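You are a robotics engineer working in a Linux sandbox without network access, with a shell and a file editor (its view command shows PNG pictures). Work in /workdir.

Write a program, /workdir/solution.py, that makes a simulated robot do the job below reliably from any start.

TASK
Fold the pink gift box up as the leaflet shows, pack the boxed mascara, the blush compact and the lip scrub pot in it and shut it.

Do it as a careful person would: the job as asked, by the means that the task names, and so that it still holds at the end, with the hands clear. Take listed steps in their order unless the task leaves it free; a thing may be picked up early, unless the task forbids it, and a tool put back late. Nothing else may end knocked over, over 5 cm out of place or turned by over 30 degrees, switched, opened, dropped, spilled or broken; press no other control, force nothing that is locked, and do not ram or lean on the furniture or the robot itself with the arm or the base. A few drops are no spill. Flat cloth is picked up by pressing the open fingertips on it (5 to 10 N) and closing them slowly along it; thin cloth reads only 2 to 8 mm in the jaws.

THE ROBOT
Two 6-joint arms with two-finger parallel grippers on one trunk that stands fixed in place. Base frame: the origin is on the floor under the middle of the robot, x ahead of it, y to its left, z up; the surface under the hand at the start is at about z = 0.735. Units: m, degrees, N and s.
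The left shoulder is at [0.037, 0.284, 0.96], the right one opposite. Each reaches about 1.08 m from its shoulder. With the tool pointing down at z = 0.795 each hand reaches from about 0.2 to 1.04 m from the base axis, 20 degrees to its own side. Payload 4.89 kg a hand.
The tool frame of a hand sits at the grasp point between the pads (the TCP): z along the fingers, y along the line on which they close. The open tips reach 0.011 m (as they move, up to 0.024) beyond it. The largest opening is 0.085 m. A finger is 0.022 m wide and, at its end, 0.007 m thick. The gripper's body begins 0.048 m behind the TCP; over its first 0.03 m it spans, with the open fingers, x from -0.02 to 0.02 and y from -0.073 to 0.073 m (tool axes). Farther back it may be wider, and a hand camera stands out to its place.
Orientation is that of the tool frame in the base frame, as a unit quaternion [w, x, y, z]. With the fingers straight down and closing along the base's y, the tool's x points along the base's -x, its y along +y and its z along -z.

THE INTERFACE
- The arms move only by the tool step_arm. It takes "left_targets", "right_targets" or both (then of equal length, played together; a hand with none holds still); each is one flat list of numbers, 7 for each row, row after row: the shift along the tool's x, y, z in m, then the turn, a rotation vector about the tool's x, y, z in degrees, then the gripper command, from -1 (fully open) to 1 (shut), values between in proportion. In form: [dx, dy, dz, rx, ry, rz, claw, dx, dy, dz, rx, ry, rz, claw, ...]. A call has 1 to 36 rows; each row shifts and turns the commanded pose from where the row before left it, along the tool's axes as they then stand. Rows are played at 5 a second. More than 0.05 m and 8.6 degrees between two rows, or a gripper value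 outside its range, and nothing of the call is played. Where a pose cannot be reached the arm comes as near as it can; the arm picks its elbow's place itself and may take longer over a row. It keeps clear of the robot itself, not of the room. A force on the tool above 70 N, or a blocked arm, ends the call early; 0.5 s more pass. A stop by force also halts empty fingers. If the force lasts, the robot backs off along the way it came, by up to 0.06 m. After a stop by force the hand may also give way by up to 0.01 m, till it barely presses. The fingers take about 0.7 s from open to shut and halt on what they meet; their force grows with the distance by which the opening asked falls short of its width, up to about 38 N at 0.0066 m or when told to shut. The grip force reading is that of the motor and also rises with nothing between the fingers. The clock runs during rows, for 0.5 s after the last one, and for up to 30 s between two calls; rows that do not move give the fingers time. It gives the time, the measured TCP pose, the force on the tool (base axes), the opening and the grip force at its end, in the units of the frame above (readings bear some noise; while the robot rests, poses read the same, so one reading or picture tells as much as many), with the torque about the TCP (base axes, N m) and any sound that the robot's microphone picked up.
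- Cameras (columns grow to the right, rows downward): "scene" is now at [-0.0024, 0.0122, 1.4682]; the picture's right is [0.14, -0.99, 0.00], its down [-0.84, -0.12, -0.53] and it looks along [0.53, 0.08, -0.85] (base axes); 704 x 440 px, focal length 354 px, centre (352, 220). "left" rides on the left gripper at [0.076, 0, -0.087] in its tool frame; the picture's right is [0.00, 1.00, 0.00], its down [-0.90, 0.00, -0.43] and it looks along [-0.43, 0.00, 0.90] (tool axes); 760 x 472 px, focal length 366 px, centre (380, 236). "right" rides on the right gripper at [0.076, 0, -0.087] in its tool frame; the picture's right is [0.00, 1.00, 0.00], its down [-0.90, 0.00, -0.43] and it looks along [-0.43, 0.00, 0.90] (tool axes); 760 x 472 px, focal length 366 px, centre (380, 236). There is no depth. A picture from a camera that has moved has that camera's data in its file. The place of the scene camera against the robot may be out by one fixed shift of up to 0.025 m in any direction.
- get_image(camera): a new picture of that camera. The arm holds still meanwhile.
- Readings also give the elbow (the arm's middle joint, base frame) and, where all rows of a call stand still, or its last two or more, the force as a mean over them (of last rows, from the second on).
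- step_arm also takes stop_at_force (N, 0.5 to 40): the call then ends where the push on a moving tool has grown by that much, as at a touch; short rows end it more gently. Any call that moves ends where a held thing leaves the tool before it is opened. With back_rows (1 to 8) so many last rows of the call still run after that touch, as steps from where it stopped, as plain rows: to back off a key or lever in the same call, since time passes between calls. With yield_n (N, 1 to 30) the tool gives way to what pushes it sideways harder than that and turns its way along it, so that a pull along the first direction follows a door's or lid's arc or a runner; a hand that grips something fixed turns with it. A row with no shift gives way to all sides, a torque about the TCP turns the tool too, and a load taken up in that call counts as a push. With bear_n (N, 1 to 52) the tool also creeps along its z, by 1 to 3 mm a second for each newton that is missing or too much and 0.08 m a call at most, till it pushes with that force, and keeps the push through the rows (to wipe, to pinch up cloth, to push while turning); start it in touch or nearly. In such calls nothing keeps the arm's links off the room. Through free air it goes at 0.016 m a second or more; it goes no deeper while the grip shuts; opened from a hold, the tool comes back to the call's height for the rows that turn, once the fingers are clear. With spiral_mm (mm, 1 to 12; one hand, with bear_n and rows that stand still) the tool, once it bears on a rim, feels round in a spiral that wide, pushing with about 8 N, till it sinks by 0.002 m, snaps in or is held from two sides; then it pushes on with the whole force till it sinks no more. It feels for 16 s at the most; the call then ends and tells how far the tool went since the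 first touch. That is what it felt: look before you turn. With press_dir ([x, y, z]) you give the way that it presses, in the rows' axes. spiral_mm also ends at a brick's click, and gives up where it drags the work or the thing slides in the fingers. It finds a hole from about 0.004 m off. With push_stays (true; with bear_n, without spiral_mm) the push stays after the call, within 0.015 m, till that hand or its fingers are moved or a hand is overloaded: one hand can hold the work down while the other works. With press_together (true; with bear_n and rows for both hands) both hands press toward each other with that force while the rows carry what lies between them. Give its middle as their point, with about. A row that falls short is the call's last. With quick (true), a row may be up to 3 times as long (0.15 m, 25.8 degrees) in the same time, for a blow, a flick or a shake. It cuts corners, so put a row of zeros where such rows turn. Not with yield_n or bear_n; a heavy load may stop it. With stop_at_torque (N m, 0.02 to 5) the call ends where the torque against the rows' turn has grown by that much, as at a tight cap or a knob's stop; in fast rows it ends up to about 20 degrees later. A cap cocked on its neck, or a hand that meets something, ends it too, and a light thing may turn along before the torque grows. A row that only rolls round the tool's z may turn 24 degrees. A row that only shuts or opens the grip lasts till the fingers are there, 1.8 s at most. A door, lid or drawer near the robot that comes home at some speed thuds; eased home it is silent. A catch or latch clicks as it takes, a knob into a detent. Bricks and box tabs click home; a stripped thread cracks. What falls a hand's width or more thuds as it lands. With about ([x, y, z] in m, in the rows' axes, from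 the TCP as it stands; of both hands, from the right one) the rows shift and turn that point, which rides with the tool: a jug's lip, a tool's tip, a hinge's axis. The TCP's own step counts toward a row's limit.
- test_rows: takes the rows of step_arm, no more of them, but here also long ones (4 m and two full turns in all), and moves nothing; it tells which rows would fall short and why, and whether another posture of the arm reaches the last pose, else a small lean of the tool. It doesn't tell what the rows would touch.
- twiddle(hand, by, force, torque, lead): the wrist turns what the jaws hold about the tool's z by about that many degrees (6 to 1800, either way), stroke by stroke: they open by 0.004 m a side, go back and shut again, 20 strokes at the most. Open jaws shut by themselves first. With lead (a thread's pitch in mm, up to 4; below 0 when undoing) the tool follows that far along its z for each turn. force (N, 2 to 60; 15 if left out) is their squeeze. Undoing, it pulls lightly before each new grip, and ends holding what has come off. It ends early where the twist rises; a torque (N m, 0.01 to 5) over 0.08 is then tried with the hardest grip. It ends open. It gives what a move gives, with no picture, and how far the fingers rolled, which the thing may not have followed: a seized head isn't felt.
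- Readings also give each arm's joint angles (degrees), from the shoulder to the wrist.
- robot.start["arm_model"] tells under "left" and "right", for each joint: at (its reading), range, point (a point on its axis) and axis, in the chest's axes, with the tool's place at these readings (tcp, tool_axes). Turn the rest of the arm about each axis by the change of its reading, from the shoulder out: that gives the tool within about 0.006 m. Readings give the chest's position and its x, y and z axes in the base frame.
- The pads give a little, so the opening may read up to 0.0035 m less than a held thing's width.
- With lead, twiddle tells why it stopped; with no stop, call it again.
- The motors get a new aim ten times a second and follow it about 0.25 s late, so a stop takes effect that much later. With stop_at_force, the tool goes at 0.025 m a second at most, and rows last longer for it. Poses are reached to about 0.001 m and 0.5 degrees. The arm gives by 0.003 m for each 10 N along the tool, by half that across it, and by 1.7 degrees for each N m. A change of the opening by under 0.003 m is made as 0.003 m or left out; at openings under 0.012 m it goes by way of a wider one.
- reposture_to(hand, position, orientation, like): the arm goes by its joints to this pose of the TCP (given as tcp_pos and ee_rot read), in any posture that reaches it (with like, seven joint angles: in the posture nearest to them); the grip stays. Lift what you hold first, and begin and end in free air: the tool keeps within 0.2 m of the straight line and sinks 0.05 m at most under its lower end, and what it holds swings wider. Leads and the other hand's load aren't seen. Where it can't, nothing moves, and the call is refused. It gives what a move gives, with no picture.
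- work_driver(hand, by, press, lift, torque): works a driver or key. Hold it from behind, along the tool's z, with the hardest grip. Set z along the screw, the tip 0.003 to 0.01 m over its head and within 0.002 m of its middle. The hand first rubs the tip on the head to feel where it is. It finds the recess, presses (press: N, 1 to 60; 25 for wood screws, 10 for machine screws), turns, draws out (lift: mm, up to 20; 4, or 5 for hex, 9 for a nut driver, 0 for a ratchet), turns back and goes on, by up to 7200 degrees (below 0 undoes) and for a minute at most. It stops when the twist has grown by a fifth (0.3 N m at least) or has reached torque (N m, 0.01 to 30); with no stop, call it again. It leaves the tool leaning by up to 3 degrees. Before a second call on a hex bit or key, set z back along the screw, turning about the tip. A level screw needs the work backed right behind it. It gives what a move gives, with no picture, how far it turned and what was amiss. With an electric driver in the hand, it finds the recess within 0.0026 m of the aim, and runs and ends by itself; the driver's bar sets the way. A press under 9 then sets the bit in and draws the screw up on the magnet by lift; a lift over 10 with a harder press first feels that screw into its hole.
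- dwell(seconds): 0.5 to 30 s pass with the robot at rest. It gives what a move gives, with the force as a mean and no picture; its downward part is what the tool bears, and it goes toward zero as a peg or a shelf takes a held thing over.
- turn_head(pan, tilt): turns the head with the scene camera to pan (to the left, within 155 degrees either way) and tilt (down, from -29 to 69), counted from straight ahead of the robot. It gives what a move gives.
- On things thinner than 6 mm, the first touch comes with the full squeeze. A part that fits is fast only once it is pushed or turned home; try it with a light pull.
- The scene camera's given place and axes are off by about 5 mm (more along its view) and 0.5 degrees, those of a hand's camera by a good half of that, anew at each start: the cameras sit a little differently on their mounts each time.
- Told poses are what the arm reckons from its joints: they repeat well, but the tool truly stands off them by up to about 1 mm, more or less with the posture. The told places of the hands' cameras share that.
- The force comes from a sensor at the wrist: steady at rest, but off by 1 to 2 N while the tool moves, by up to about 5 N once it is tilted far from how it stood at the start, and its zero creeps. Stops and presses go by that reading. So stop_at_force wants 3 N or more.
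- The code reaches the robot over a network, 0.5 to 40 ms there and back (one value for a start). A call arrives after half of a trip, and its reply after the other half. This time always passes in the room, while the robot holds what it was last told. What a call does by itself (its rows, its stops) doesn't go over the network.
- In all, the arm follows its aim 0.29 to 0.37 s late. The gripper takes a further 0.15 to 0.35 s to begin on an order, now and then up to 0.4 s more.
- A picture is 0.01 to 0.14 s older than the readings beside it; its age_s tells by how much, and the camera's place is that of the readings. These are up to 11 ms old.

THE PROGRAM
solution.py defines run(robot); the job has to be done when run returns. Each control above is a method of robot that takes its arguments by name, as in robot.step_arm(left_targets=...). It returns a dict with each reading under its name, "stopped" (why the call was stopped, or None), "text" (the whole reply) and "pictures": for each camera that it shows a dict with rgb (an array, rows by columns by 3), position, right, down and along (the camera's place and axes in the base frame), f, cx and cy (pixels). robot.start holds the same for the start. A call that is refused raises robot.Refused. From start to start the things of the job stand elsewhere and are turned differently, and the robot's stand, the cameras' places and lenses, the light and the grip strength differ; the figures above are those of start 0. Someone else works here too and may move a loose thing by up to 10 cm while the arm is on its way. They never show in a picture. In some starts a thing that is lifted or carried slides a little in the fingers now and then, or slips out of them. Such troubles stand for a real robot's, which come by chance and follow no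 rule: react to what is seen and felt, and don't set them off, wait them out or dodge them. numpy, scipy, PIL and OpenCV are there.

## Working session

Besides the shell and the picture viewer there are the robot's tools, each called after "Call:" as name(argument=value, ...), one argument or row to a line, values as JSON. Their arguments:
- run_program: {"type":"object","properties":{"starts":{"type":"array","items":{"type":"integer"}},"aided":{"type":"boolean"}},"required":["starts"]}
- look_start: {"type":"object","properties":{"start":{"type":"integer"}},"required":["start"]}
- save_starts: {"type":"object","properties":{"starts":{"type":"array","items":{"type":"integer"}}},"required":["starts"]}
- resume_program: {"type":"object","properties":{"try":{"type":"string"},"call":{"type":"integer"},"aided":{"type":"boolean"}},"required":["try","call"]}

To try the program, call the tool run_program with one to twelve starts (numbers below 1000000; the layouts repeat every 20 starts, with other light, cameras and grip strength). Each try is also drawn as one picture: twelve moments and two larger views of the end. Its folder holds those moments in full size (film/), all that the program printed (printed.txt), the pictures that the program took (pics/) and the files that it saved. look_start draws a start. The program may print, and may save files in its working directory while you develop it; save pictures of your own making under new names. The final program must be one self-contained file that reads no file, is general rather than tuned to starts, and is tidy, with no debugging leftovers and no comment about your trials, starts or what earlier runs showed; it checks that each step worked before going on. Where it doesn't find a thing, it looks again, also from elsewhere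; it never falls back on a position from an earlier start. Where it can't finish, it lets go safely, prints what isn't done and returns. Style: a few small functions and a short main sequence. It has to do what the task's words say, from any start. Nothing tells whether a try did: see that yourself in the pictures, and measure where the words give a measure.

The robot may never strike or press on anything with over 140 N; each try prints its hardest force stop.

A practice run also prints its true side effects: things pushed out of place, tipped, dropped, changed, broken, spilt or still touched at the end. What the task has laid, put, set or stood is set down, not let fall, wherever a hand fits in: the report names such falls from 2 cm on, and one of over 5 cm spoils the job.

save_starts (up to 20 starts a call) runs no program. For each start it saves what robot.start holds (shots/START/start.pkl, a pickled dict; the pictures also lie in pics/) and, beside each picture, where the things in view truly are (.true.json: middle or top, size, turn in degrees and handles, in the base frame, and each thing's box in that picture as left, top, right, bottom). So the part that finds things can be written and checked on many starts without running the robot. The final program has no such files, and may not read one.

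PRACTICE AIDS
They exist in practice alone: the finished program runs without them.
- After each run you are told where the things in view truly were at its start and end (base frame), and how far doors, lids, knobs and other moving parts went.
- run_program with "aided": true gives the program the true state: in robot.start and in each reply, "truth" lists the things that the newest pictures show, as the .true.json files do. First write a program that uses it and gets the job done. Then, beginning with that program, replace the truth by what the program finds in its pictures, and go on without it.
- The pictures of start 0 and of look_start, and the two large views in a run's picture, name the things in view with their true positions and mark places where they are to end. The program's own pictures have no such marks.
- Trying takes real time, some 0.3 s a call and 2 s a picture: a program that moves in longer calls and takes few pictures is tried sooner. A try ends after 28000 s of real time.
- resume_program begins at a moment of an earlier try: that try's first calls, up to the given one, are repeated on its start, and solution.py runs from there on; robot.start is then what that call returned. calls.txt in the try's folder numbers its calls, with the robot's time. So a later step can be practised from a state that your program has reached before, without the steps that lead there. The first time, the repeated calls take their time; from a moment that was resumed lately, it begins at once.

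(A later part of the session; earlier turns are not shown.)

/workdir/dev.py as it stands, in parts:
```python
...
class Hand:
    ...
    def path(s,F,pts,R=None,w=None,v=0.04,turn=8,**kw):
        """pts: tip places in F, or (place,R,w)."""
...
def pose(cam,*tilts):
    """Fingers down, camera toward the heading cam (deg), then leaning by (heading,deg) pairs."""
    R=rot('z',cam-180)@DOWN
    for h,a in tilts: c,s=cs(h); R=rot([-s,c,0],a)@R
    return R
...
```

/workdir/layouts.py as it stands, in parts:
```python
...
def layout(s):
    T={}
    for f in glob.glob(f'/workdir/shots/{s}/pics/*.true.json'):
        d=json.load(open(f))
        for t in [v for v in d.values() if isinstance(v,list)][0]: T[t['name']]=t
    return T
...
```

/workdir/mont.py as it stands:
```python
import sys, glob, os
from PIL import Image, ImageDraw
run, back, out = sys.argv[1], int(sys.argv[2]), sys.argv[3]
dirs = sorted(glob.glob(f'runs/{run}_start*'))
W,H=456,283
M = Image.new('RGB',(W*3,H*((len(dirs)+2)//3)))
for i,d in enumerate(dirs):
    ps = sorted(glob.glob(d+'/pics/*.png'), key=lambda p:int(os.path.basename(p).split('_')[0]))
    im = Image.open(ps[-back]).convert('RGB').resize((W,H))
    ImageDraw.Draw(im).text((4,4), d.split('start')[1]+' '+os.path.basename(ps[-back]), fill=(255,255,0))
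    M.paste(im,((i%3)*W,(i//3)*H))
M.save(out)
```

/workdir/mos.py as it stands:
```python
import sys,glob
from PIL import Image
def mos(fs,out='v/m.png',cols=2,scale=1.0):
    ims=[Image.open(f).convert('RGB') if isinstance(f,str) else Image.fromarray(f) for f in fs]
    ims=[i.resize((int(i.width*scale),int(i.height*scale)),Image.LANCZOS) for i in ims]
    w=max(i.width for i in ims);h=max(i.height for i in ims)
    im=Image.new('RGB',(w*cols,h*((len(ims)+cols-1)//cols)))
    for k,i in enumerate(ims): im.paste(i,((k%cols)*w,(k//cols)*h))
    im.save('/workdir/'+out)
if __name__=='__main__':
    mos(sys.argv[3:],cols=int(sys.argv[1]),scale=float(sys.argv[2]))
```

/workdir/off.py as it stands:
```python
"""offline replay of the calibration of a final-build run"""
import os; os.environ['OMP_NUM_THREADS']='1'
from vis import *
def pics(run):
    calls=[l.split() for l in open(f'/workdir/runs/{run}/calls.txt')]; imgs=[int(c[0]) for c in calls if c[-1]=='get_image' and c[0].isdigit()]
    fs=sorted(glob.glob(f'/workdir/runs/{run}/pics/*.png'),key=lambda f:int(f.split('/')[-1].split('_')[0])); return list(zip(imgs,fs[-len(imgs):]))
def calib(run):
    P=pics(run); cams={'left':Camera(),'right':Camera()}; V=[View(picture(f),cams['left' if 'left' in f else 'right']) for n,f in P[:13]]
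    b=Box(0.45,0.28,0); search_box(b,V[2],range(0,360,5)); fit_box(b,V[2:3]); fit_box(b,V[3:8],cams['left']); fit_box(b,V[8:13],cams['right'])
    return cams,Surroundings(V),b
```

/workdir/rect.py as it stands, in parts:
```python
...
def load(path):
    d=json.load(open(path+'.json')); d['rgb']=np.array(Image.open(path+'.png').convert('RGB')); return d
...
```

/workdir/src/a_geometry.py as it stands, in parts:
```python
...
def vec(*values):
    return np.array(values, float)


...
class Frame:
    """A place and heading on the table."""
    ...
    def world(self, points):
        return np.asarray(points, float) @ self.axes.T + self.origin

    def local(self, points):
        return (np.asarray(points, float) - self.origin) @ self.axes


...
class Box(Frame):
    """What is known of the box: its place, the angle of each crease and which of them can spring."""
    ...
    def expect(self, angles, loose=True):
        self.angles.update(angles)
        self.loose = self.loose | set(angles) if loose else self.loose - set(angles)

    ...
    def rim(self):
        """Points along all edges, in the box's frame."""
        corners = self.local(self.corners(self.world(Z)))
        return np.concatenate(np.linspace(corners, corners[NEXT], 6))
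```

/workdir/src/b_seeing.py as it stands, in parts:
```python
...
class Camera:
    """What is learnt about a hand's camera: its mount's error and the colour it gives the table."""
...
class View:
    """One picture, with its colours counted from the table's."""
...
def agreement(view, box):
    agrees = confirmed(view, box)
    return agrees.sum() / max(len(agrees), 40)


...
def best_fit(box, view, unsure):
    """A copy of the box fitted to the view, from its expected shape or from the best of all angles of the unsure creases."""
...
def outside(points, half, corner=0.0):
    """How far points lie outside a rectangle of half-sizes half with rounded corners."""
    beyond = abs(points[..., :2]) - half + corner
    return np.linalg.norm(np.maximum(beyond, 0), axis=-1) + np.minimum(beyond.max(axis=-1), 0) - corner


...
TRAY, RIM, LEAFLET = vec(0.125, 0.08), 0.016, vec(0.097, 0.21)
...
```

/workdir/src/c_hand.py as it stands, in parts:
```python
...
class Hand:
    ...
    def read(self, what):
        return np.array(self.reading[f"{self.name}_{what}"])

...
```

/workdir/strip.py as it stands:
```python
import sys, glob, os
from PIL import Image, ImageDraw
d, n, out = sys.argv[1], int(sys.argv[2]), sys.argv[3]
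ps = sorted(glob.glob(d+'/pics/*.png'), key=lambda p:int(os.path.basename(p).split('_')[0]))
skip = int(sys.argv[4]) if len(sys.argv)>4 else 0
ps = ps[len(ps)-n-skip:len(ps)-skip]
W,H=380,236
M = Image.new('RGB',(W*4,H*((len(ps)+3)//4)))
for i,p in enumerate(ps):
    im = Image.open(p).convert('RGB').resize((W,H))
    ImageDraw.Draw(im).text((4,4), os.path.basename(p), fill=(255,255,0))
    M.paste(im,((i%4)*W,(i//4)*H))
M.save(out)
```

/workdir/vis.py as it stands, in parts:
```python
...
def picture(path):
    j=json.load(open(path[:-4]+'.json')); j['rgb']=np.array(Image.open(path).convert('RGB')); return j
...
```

View /workdir/s204.png

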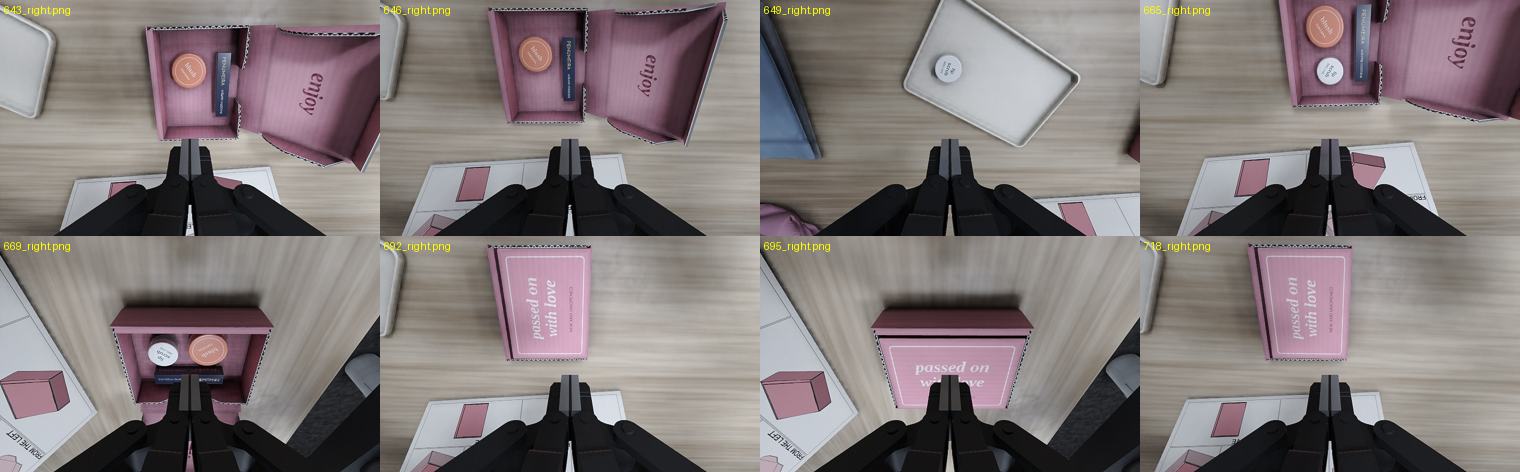

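View /workdir/s206.png

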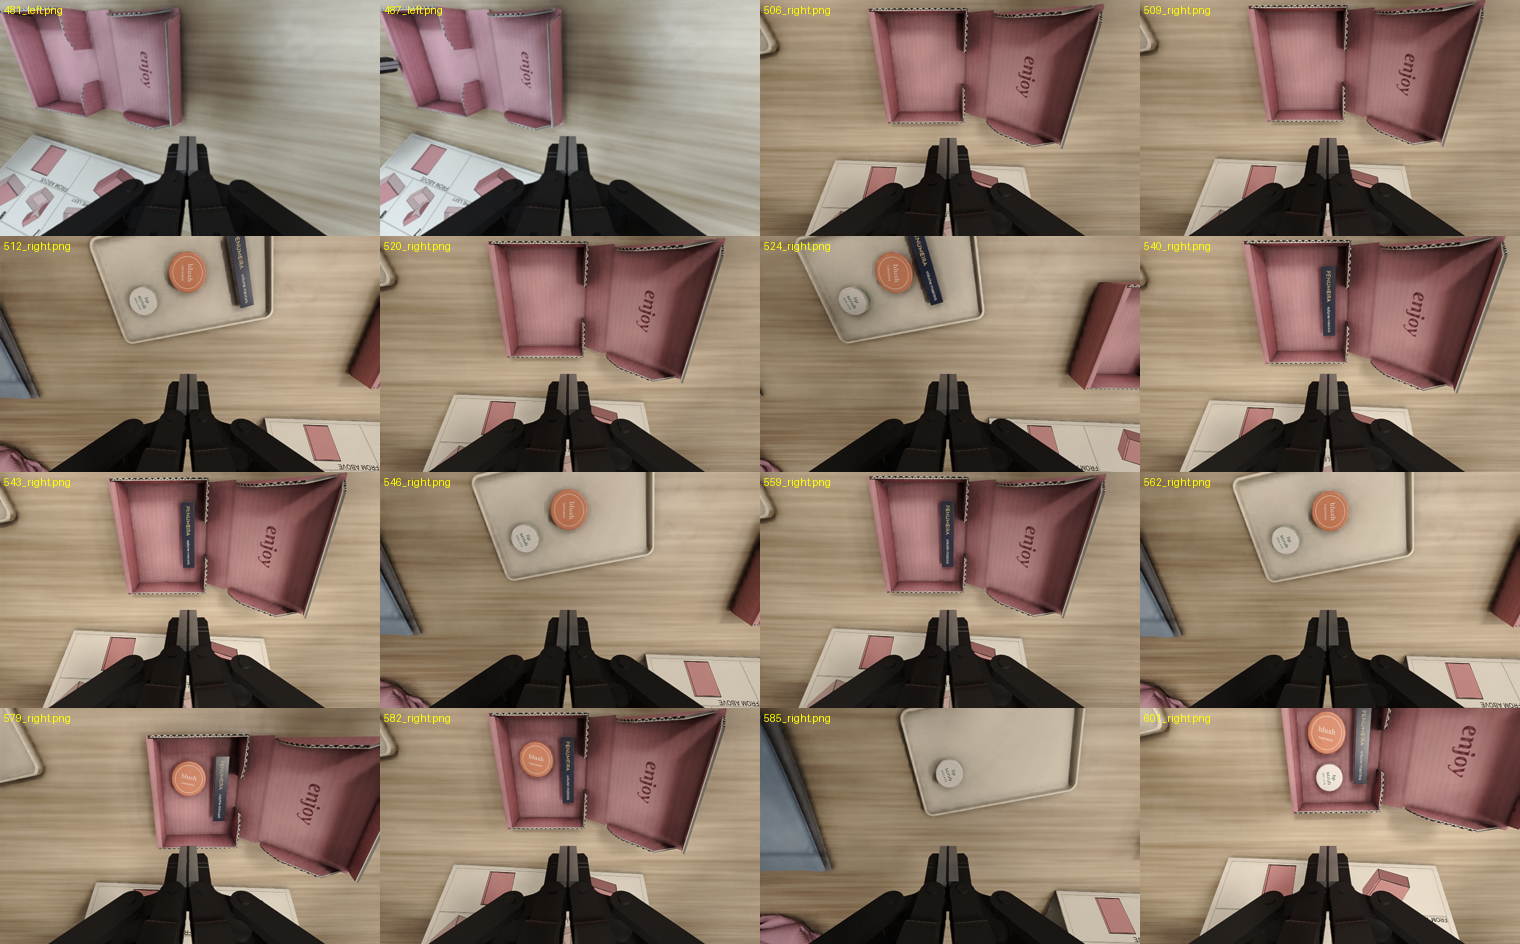

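```bash
cd /workdir && cat vis.py | head -40; cat > lidchk.py <<'EOF'
import sys, re
from off import *
from multiprocessing import Pool
END={209:(0.472,0.225,1),208:(0.482,0.223,-2),219:(0.428,0.164,1),202:(0.514,0.184,0),200:(0.466,0.222,1),203:(0.386,0.004,2),204:(0.494,0.203,2),206:(0.403,0.106,1),211:(0.436,0.124,-1),213:(0.489,0.103,0),215:(0.523,0.185,2),217:(0.432,0.204,-2)}
def one(s):
    run=f'082_start{s}'
    p=f'runs/{run}/calib.pkl'
    if not os.path.exists(p):
        cams,a,b=calib(run)
        pickle.dump(dict(mounts=[(cams[h].mount,cams[h].table_colour) for h in ('left','right')],around=(a.tray.pose,a.leaflet.pose,a.edge)),open(p,'wb'))
    return s
if __name__=='__main__':
    with Pool(2) as P: print(P.map(one,list(END)))
EOF
time python lidchk.py
```

```text
import pickle,numpy as np,cv2,sys,time,glob
for f in sorted(glob.glob('/workdir/src/[ab]_*.py')): exec(open(f).read())
from dev import true_frame
from mos import mos
def draw(pic,view,box,reach=4):
    im=pic['rgb'].copy(); e,p,o=outline_points(view,box); d=pink_edges(view,p,o,reach)
    for q,k in zip(p,d):
        cv2.circle(im,tuple(np.int32(q*16)),20,(0,255,0) if abs(k)<1.5 else (255,160,0) if np.isfinite(k) else (255,0,0),-1,cv2.LINE_AA,4)
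    return im
import json
from PIL import Image
def picture(path):
    j=json.load(open(path[:-4]+'.json')); j['rgb']=np.array(Image.open(path).convert('RGB')); return j
def looks(run):
    """pairs each logged look with its last picture"""
    L=pickle.load(open(f'/workdir/runs/{run}/looks.pkl','rb')); return L
def look_pics(run):
    """each look with the pictures that it took (first one first)"""
    L=looks(run); fs=sorted(glob.glob(f'/workdir/runs/{run}/pics/*.png'),key=lambda f:int(f.split('/')[-1].split('_')[0])); fs=[f for f in fs if 'scene' not in f]
    pos=[np.array(json.load(open(f[:-4]+'.json'))['position']) for f in fs]; k=0
    for l in L:
        l['files']=[]
        for j in range(k,len(fs)):
            if l['hand'] in fs[j] and l['eye'] is not None and np.linalg.norm(pos[j]-l['eye'])<1e-6:
                l['files']=[f for f in fs[max(k,j-3):j+1] if l['hand'] in f]; l['last']=fs[j]; k=j+1; break
    return L
def setup(l,f):
    cam=Camera(); cam.mount=l['mount']; cam.table_colour=l['colour']; pic=picture(f)
    b=Box(*l['before'][0],l['before'][1]); b.loose=set(l['before'][2]); return pic,View(pic,cam),b
def drawc(pic,view,box):
    im=pic['rgb'].copy(); e,p,o=outline_points(view,box); d=pink_edges(view,p,o,6); inner=p-5*o
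    shown=((view.sample(view.light,inner)>0.3)|(view.sample(view.pink,inner)>0.1))&(view.sample(view.past_fingers,p)>0)
    for q,k,s in zip(p,d,shown): cv2.circle(im,tuple(np.int32(q*16)),26,(80,80,255) if not s else (0,255,0) if abs(k)<3 else (255,0,0),-1,cv2.LINE_AA,4)
    return im
[209, 208, 219, 202, 200, 203, 204, 206, 211, 213, 215, 217]
real	1m10.982s
user	2m13.898s
sys	0m1.296s
```

```bash
cd /workdir && cat > lid2.py <<'EOF'
from lidchk import *
rng=np.random.default_rng(0)
def shutbox(pose):
    b=Box(*pose)
    b.expect(dict.fromkeys(("front wall","wall top","inner wall","left side","right side","left front ear","right front ear"),90.0),loose=False)
    b.expect({"left back ear":88,"right back ear":88})
    b.expect({"back wall": 88, "lid": 90, "flap": 88, "left wing": 95, "right wing": 95})
    return b
def cam(s):
    d=pickle.load(open(f'runs/082_start{s}/calib.pkl','rb')); c=Camera(); c.mount,c.table_colour=d['mounts'][1]; return c
def two(a):
    s,k=a
    f=pics(f'082_start{s}')[-k][1]; pic=picture(f); v=View(pic,cam(s)); out=[]
    for dx,dy in ((0,0),(0.002,0.003),(-0.002,-0.003),(0,0.006)):
        b=shutbox(np.add(END[s],(dx,dy,0)))
        seen=best_fit(b,v,("back wall","lid"))
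        out.append(f"BW{seen.angles['back wall']:.0f} L{seen.angles['lid']:.0f} sum{seen.angles['back wall']+seen.angles['lid']:.0f} ag{agreement(v,seen):.2f} dy{(seen.pose[1]-END[s][1])*1000:.0f}")
    return s,k,out
if __name__=='__main__':
    with Pool(2) as P:
        for r in P.map(two,[(s,1) for s in END]+[(204,3)]): print(r[0],r[1],' | '.join(r[2]))
EOF
time python lid2.py
```

```text
209 1 BW85 L91 sum176 ag0.82 dy-1 | BW85 L91 sum176 ag0.82 dy-1 | BW84 L95 sum180 ag0.88 dy-1 | BW85 L95 sum180 ag0.87 dy-1
208 1 BW85 L91 sum176 ag0.74 dy-2 | BW84 L95 sum180 ag0.78 dy-2 | BW85 L91 sum175 ag0.75 dy-2 | BW85 L95 sum180 ag0.78 dy-2
219 1 BW84 L96 sum180 ag0.82 dy-1 | BW85 L94 sum179 ag0.87 dy-1 | BW85 L90 sum174 ag0.73 dy-1 | BW85 L92 sum177 ag0.79 dy-1
202 1 BW85 L93 sum177 ag0.66 dy-2 | BW85 L93 sum177 ag0.65 dy-2 | BW85 L92 sum177 ag0.76 dy-2 | BW85 L93 sum177 ag0.67 dy-2
200 1 BW85 L91 sum175 ag0.77 dy-0 | BW85 L92 sum177 ag0.67 dy-0 | BW84 L95 sum179 ag0.81 dy-0 | BW85 L92 sum177 ag0.67 dy-0
203 1 BW84 L91 sum175 ag0.83 dy0 | BW85 L91 sum175 ag0.82 dy0 | BW84 L95 sum180 ag0.87 dy0 | BW84 L95 sum180 ag0.86 dy0
204 1 BW85 L91 sum176 ag0.71 dy1 | BW85 L96 sum181 ag0.76 dy1 | BW85 L91 sum176 ag0.71 dy1 | BW111 L67 sum177 ag0.75 dy9
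206 1 BW85 L91 sum176 ag0.72 dy-2 | BW85 L91 sum176 ag0.72 dy-2 | BW85 L91 sum176 ag0.72 dy-2 | BW85 L91 sum176 ag0.72 dy-2
211 1 BW85 L94 sum179 ag0.84 dy-2 | BW85 L92 sum176 ag0.76 dy-2 | BW85 L91 sum176 ag0.76 dy-2 | BW85 L94 sum179 ag0.85 dy-2
213 1 BW85 L90 sum175 ag0.81 dy-1 | BW84 L95 sum179 ag0.89 dy-1 | BW84 L95 sum179 ag0.91 dy-1 | BW85 L92 sum177 ag0.81 dy-1
215 1 BW85 L90 sum175 ag0.73 dy-2 | BW96 L64 sum160 ag0.71 dy8 | BW85 L95 sum179 ag0.83 dy-2 | BW85 L91 sum175 ag0.72 dy-2
217 1 BW85 L91 sum176 ag0.75 dy-1 | BW85 L96 sum180 ag0.78 dy-1 | BW85 L91 sum176 ag0.74 dy-1 | BW85 L95 sum180 ag0.80 dy-1
204 3 BW85 L91 sum176 ag0.68 dy0 | BW85 L91 sum176 ag0.69 dy0 | BW84 L96 sum181 ag0.72 dy0 | BW85 L96 sum181 ag0.72 dy0
real	2m40.653s
user	4m56.988s
sys	0m0.481s
```

```bash
cd /workdir
cat layouts.py | head -30; python - <<'EOF'
import sys; sys.path.insert(0,'/workdir')
from layouts import layout
for s in range(20):
    t=layout(s)
    def g(n):
        e=t.get(n)
        return e
    if s==0: print(list(t.keys())); print(t['pink gift box'])
EOF
grep -h "wing" runs/074_start141/log.txt | head -12 | cut -c1-260
```

```text
import json,numpy as np,pickle,glob
def layout(s):
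    T={}
    for f in glob.glob(f'/workdir/shots/{s}/pics/*.true.json'):
        d=json.load(open(f))
        for t in [v for v in d.values() if isinstance(v,list)][0]: T[t['name']]=t
    return T
if __name__=='__main__':
  for s in range(20):
    T=layout(s); g=lambda n: (T[n]['centre'][:2],T[n]['yaw']) if n in T else None
    st=pickle.load(open(f'shots/{s}/start.pkl','rb'))
    print(s,'box',g('pink gift box'),'leaf',g('gift box leaflet'),'m',g('boxed mascara'),'c',g('blush compact'),'p',g('lip scrub pot'),'tray',g('spares tray'),st['head pan, tilt'],np.round(st['left_tcp_pos'],2).tolist(),np.round(st['right_tcp_pos'],2).tolist())
  print({n:t.get('size') for s in range(20) for n,t in layout(s).items() if 'size' in t})
['pink gift box', 'boxed mascara', 'pink gift box inside', 'blush compact', 'lip scrub pot', 'pink gift box right side', 'pink gift box right front ear', 'pink gift box front wall', 'pink gift box right back ear', 'pink gift box wall top', 'pink gift box back wall', 'pink gift box inner wall', 'pink gift box left side', 'pink gift box left front ear', 'gift box leaflet', 'pink gift box right lid wing']
{'name': 'pink gift box', 'centre': [0.449, 0.247, 0.736], 'size': [0.168, 0.133, 0.003], 'yaw': -12.0, 'tilt': 0, 'foot_top_z': [0.735, 0.738], 'box': [334, 0, 532, 176]}
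== 6 the wings and flap #340 596s real 929s
 #381 660s look r left wing (0.494,0.080,0.4) a=0.94/255 err(-2.0,-0.6,-0.0) BW=7/7 B=7 FL=77/79 LBE=92/92 LW=24/24 LID=0/-0 RBE=89/89
 #394 691s look r left wing (0.494,0.080,0.5) a=0.96/236 err(-1.9,-0.8,0.0) BW=8/7 B=7 FL=77/79 LBE=92/92 LW=99/99 LID=-1/-0 RBE=89/89
 #411 715s look r right wing (0.493,0.080,0.4) a=0.96/235 err(-1.9,-1.0,0.2) BW=8/7 B=7 FL=76/79 LBE=92/92 LW=99/99 LID=-1/-0 RBE=89/89 RW=29/28
 #424 746s look r right wing (0.493,0.080,0.3) a=0.98/214 err(-1.6,-1.1,0.1) BW=8/7 B=7 FL=73/79 LBE=92/92 LW=99/99 LID=-1/-0 RBE=89/89 RW=101/101
```

```bash
cd /workdir && cat src/z_dev.py; cat build.py
```

```text
# ================================================================ DEV ONLY
import sys, pickle, time, traceback
sys.path.insert(0, '/workdir')
import lib as _lib, dev as _dev
_SH = {k: v for k, v in _lib.SHORT.items()}; _SH.update({'base': 'B', 'flap': 'FL', 'left wing': 'LW', 'right wing': 'RW'})
_LOG = []
def log(*a):
    _LOG.append(' '.join(str(x) for x in a)); open('log.txt', 'w').write('\n'.join(_LOG) + '\n')
class Spy:
    def __init__(s, r, n=0): s._r = r; s.start = {'arm_model': {'left': {'point': [[.06, .42]]}, 'right': {'point': [[.06, -.42]]}}, **r.start}; s.Refused = r.Refused; s.n = n; s.truth = r.start.get('truth'); s.clock = 0; s.tests = 0; s.seen = set()
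    def __getattr__(s, k):
        f = getattr(s._r, k)
        def g(**kw):
            r = f(**kw); s.n += 1
            if k == 'test_rows': s.tests += 1; s.test = r['text']; return r
            if 'truth' in r: s.truth = r['truth']
            s.clock = r.get('clock', s.clock)
            if k != 'get_image':
                if r['stopped'] and 'as much as was asked' not in r['stopped']: log(f'   #{s.n} !', r['stopped'][:150])
                for l in _lib.extra(r):
                    if l not in s.seen or 'heard' in l: s.seen.add(l); log(f'   #{s.n} >', l[:250])
            return r
        return g
def _state(job, keys=None):
    r = job.robot
    if not r.truth: return ''
    t = _lib.truth({'truth': r.truth}); s = ''
    if 'pink gift box' in t:
        F = _dev.true_frame({'truth': r.truth}); d = (job.box.origin - F.o) @ job.box.axes * 1000
        s = f"err({d[0]:.1f},{d[1]:.1f},{wrap(job.box.pose[2]-F.yaw):.1f})"
    return s + ''.join(f" {_SH[k]}={job.box.angles[k]:.0f}/{t[_SH[k]]:.0f}" if _SH[k] in t else f" {_SH[k]}={job.box.angles[k]:.0f}" for k in sorted(keys or job.box.loose))
_agree = agreement; _last = {}
def agreement(view, box):
    a = _agree(view, box); _last['a'] = a; _last['eye'] = view.told_eye; _last['n'] = len(confirmed(view, box))
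    if a < 0.58: log('   low agreement', round(a, 2), _last['n'], box.pose.round(3))
    return a
_look = Job.look
def look(job, hand, stop, *unsure):
    before = (job.box.pose.copy(), dict(job.box.angles), set(job.box.loose))
    try: _look(job, hand, stop, *unsure)
    finally:
        _looks.append(dict(n=job.robot.n, hand=hand.name, before=before, after=(job.box.pose.copy(), dict(job.box.angles)), unsure=unsure, eye=_last.get('eye'), mount=hand.camera.mount, colour=hand.camera.table_colour, truth=job.robot.truth)); pickle.dump(_looks, open('looks.pkl', 'wb'))
    log(f" #{job.robot.n} {job.robot.clock:.0f}s look {hand.name[0]} {','.join(unsure)} ({job.box.pose[0]:.3f},{job.box.pose[1]:.3f},{job.box.pose[2]:.1f}) a={_last['a']:.2f}/{_last['n']}", _state(job))
Job.look = look; _looks = []
_slide = Job.slide
def slide(job, goal, grips):
    log(f' #{job.robot.n} slide', job.box.pose.round(3), '->', goal.pose.round(3), 'tests', job.robot.tests, [g.tip[:2].round(2).tolist() for g in grips.values()]); _slide(job, goal, grips)
Job.slide = slide
_find = find_item
def find_item(item, view, allowed):
    p = _find(item, view, allowed); t = _lib.truth({'truth': _job[0].robot.truth or []}).get(item.name)
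    if p is not None and (not t or np.linalg.norm((p.origin - t['centre'])[:2]) > 0.008): log(f'  #{_job[0].robot.n} item', item.name, p and p.pose.round(3), t and t['centre'])
    return p
def _trace(name):
    f = getattr(Hand, name)
    def g(h, *a, **k):
        try: return f(h, *a, **k)
        finally:
            if VERBOSE:
                job = _job[0]; t = _lib.truth({'truth': job.robot.truth or []})
                log(f"      #{job.robot.n} {h.name[0]} {name} {(h.where(job.box)*1000).round(1)} F{h.force(job.box).round(1)} w{h.read('gripper_width')} g{h.read('grasp_force')}", ' '.join(f'{k}={t[k]:.0f}' for k in _SH.values() if k in t and abs(t[k] - _seen.get(k, 0)) > 1.5 and not _seen.update({k: t[k]})))
    setattr(Hand, name, g)
_seen = {}
for _n in ('move', 'press', 'wait'): _trace(_n)
_job = []
def _dump(job):
    a = job.around
    return dict(box=(job.box.pose, job.box.angles, job.box.loose), around=a and (a.tray.pose, a.leaflet.pose, a.edge), places={k: v.pose for k, v in job.places.items()},
                hands=[(h.tip, h.axes, h.opening, h.pressing, h.camera.mount, h.camera.table_colour) for h in (job.left, job.right)], n=job.robot.n)
def _load(job, d):
    job.box.put(*d['box'][0]); job.box.angles, job.box.loose = d['box'][1:]
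    job.around = a = Surroundings.__new__(Surroundings); a.tray, a.leaflet, a.edge = Frame(*d['around'][0]), Frame(*d['around'][1]), d['around'][2]
    job.places = {k: Frame(*v) for k, v in d['places'].items()}; job.robot.n = d['n']
    for h, v in zip((job.left, job.right), d['hands']): h.tip, h.axes, h.opening, h.pressing, h.camera.mount, h.camera.table_colour = v
def run(robot):
    job = Job(Spy(robot)); _job[:] = [job]; first = 0; t0 = time.time(); states = {}
    if RESUME: first = RESUME[1]; states = pickle.load(open(f'/workdir/runs/{RESUME[0]}/states.pkl', 'rb')); _load(job, states[first])
    for k in range(first, min(LAST + 1, len(STEPS))):
        states[k] = pickle.loads(pickle.dumps(_dump(job))); pickle.dump(states, open('states.pkl', 'wb'))
        log(f'== {k} {STEPS[k][0]} #{job.robot.n} {job.robot.clock:.0f}s real {time.time()-t0:.0f}s')
        try: STEPS[k][1](job)
        except Exception as e:
            log(traceback.format_exc()[-900:], getattr(job.robot, 'test', '')[:400] if 'test' in job.robot.__dict__ else ''); print('FAILED in', k, repr(e)[:200]); break
        if k == 0: a = job.around; log(' tray', a.tray.pose.round(3), 'leaflet', a.leaflet.pose.round(3), 'edge', round(a.edge, 3), job.box.pose.round(3), _state(job), *[h.camera.mount.round(3) for h in (job.left, job.right)])
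    else:
        states[k + 1] = _dump(job); pickle.dump(states, open('states.pkl', 'wb'))
    log(f'== end #{job.robot.n} {job.robot.clock:.0f}s real {time.time()-t0:.0f}s', _state(job))
import sys,glob
mode=sys.argv[1]; opt=dict(a.split('=') for a in sys.argv[2:])
s=''.join(open(f).read() for f in sorted(glob.glob('/workdir/src/[a-y]_*.py')))
if mode=='dev':
    res=opt.get('resume'); res=(res.split(':')[0],int(res.split(':')[1])) if res else None
    s+=f"\n\nVERBOSE={int(opt.get('v',0))}; LAST={int(opt.get('last',99))}; RESUME={res!r}\n"+open('/workdir/src/z_dev.py').read()
    if 'exp' in opt: s+='\n'+open(opt['exp']).read()
    if res:
        import pickle; print('resume at call',pickle.load(open(f'/workdir/runs/{res[0]}/states.pkl','rb'))[res[1]]['n'])
compile(s,'solution.py','exec'); open('/workdir/solution.py','w').write(s); print(len(s.split('\n')),'lines')
```

```bash
cd /workdir && python - <<'EOF'
from layouts import layout
import numpy as np, glob, re
TR={}
for s in range(20):
    T=layout(s); g=lambda n: (np.round(T[n]['centre'][:2],3).tolist(),T[n]['yaw']) if n in T else None
    m,c,p=[T.get(n) for n in ('boxed mascara','blush compact','lip scrub pot')]
    tray=g('spares tray') or (c and (c['centre'][:2],(c['yaw']+12)))
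    print(s,'box',g('pink gift box'),'leaf',g('gift box leaflet'),'tray',tray)
for f in sorted(glob.glob('runs/0*/log.txt')):
    m=re.search(r' tray (.*) edge ([\d.]+)',open(f).read())
    if m and int(f.split('/')[1][:3])>=58: print(int(f.split('start')[1].split('/')[0])%20, m.group(2), end=' | ')
print()
d=[]
for f in sorted(glob.glob('runs/0[67]*/log.txt')):
    for l in open(f):
        m=re.search(r'look r (left|right) wing',l)
        if m:
            k=re.search(('LW' if m.group(1)=='left' else 'RW')+r'=(\d+)/(\d+)',l)
            if k and int(k.group(2))>80: d.append((int(k.group(1)),int(k.group(2))))
d=np.array(d); print(len(d),'true',d[:,1].min(),d[:,1].max(),d[:,1].mean(),'err',(d[:,0]-d[:,1]).min(),(d[:,0]-d[:,1]).max())
EOF
```

```text
0 box ([0.449, 0.247], -12.0) leaf ([0.804, 0.191], -75.0) tray ([0.482, -0.15], -45.0)
1 box ([0.518, 0.07], 4.0) leaf ([0.777, 0.146], -86.0) tray ([0.575, -0.277], -135.0)
2 box ([0.513, 0.132], -1.0) leaf ([0.825, 0.151], -75.0) tray ([0.456, -0.144], 73.0)
3 box ([0.416, -0.017], 12.0) leaf ([0.676, 0.106], -76.0) tray ([0.37, -0.329], 84.0)
4 box ([0.496, 0.27], 0.0) leaf None tray ([0.42, -0.153], -29.0)
5 box ([0.477, 0.245], 11.0) leaf ([0.791, 0.2], -98.0) tray ([0.507, -0.158], -72.0)
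6 box ([0.394, 0.101], -9.0) leaf ([0.706, 0.096], -93.0) tray ([0.305, -0.277], 11.0)
7 box ([0.433, 0.191], 12.0) leaf ([0.668, 0.203], -84.0) tray ([0.388, -0.166], -135.0)
8 box ([0.478, 0.229], -29.0) leaf ([0.8, 0.155], -90.0) tray ([0.561, -0.151], 12.0)
9 box ([0.463, 0.259], 151.0) leaf ([0.726, 0.099], -91.0) tray ([0.422, -0.207], 164.0)
10 box ([0.476, 0.203], 20.0) leaf ([0.75, 0.297], -76.0) tray ([0.479, -0.142], 125.0)
11 box ([0.42, 0.099], -2.0) leaf ([0.751, 0.042], -81.0) tray ([0.421, -0.232], -130.0)
12 box ([0.443, 0.194], 20.0) leaf ([0.722, 0.109], -82.0) tray ([0.377, -0.202], 62.0)
13 box ([0.483, 0.084], -1.0) leaf ([0.754, 0.061], -85.0) tray ([0.402, -0.235], -165.0)
14 box ([0.458, 0.189], -13.0) leaf None tray ([0.443, -0.197], -165.0)
15 box ([0.507, 0.179], 33.0) leaf None tray ([0.531, -0.176], -180.0)
16 box ([0.422, 0.222], -18.0) leaf ([0.695, 0.286], -104.0) tray ([0.473, -0.12], 149.0)
17 box ([0.41, 0.139], 17.0) leaf ([0.693, 0.144], -74.0) tray ([0.387, -0.137], -102.0)
18 box ([0.496, 0.207], 5.0) leaf ([0.803, 0.21], -101.0) tray ([0.465, -0.118], 130.0)
19 box ([0.432, 0.113], 10.0) leaf ([0.724, 0.186], -92.0) tray ([0.523, -0.151], 97.0)
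0 0.246 | 15 0.246 | 16 0.194 | 17 0.196 | 3 0.196 | 7 0.198 | 8 0.246 | 9 0.196 | 0 0.246 | 16 0.194 | 17 0.196 | 8 0.246 | 9 0.196 | 1 0.296 | 10 0.246 | 2 0.248 | 4 0.246 | 5 0.246 | 6 0.196 | 8 0.246 | 9 0.196 | 11 0.196 | 12 0.196 | 13 0.246 | 14 0.244 | 15 0.246 | 16 0.196 | 17 0.196 | 18 0.246 | 2 0.248 | 4 0.246 | 6 0.196 | 9 0.196 | 2 0.246 | 8 0.248 | 9 0.194 | 19 0.196 | 1 0.296 | 4 0.246 | 6 0.196 | 11 0.198 | 12 0.196 | 13 0.246 | 14 0.246 | 15 0.246 | 
62 true 96 103 98.80645161290323 err -2 1
```

```bash
cd /workdir && python - <<'EOF'
from vis import *
from layouts import layout
print({n:(t.get('size'),t.get('tilt')) for s in range(20) for n,t in layout(s).items() if n in('gift box leaflet','spares tray')})
import re
seen={}
for f in sorted(glob.glob('runs/0*/log.txt')):
    m=re.search(r' tray \[(.*?)\] leaflet \[(.*?)\] edge ([\d.]+) \[(.*?)\]',open(f).read())
    if m and int(f.split('/')[1][:3])>=58:
        seen[int(f.split('start')[1].split('/')[0])%20]=[[float(v) for v in g.split()] for g in m.groups()]
pickle.dump(seen,open('real_layouts.pkl','wb'))
for s,(t,l,e,b) in sorted(seen.items()):
    B=Box(*b); rim=B.world(B.rim())
    T=layout(s); loc=[Frame(*t).local(vec(*T[n]['centre']))[:2].round(3).tolist() for n in ('boxed mascara','blush compact','lip scrub pot') if n in T]
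    print(s,'leaf',l,'tray clr %.3f'%outside(Frame(*t).local(rim),TRAY).min(),'leaf clr %.3f'%outside(Frame(*l).local(rim),LEAFLET).min(),'edge %.3f'%(rim[:,0].min()-e[0]),'tray-leaf %.3f'%outside(Frame(*l).local(Frame(*t).world(vec((1,1,0),(1,-1,0),(-1,1,0),(-1,-1,0))*(*TRAY,0))),LEAFLET).min(), loc if s<3 else '')
EOF
grep -h -m3 "fall short" -r runs/0[45]*/log.txt | head -3 | cut -c1-400
```

```text
{'gift box leaflet': ([0.42, 0.193, 0.265], 0), 'spares tray': ([0.16, 0.25, 0.016], 0)}
0 leaf [0.809, 0.189, 14.0] tray clr 0.084 leaf clr 0.064 edge 0.052 tray-leaf 0.160 [[0.078, -0.001], [0.003, 0.011], [-0.072, -0.014]]
1 leaf [0.781, 0.145, 4.0] tray clr 0.032 leaf clr 0.039 edge 0.081 tray-leaf 0.160 [[-0.079, -0.004], [-0.003, -0.012], [0.071, 0.017]]
2 leaf [0.825, 0.159, 14.0] tray clr 0.014 leaf clr 0.043 edge 0.131 tray-leaf 0.188 [[0.077, -0.001], [0.0, 0.009], [-0.073, -0.018]]
3 leaf [0.681, 0.103, 14.0] tray clr 0.037 leaf clr 0.055 edge 0.054 tray-leaf 0.186 
4 leaf [0.787, 0.158, 6.0] tray clr 0.110 leaf clr 0.042 edge 0.115 tray-leaf 0.155 
5 leaf [0.796, 0.205, -8.0] tray clr 0.146 leaf clr 0.067 edge 0.069 tray-leaf 0.094 
6 leaf [0.709, 0.097, -2.0] tray clr 0.071 leaf clr 0.071 edge 0.053 tray-leaf 0.240 
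7 leaf [0.671, 0.204, 6.0] tray clr 0.051 leaf clr -0.001 edge 0.073 tray-leaf 0.211 
8 leaf [0.805, 0.154, 0.0] tray clr 0.082 leaf clr 0.019 edge 0.065 tray-leaf 0.094 
9 leaf [0.727, 0.094, 0.0] tray clr 0.050 leaf clr 0.003 edge 0.054 tray-leaf 0.102 
10 leaf [0.753, 0.301, 14.0] tray clr 0.030 leaf clr 0.053 edge 0.042 tray-leaf 0.195 
11 leaf [0.756, 0.033, 10.0] tray clr 0.017 leaf clr 0.071 edge 0.088 tray-leaf 0.146 
12 leaf [0.726, 0.107, 8.0] tray clr 0.131 leaf clr 0.019 edge 0.060 tray-leaf 0.156 
13 leaf [0.759, 0.054, 6.0] tray clr 0.006 leaf clr 0.033 edge 0.100 tray-leaf 0.245 
14 leaf [0.787, 0.132, 12.0] tray clr 0.062 leaf clr 0.036 edge 0.061 tray-leaf 0.235 
15 leaf [0.815, 0.086, -18.0] tray clr 0.043 leaf clr 0.043 edge 0.039 tray-leaf 0.056 
16 leaf [0.701, 0.297, -14.0] tray clr 0.022 leaf clr 0.018 edge 0.068 tray-leaf 0.127 
17 leaf [0.696, 0.143, 16.0] tray clr 0.005 leaf clr 0.047 edge 0.034 tray-leaf 0.131 
18 leaf [0.808, 0.215, -10.0] tray clr 0.015 leaf clr 0.056 edge 0.110 tray-leaf 0.137 
19 leaf [0.727, 0.191, -2.0] tray clr 0.013 leaf clr 0.046 edge 0.076 tray-leaf 0.041 
 left hand would fall short: row 1, 2, 3 (row 1: the arm would meet the robot's body; short by 0.012 m and 4.0 degrees; no clear posture reaches the last pose from here; it does with the tool turned by [-3.0, 14.0, -6.0] degrees about the base axes)
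```

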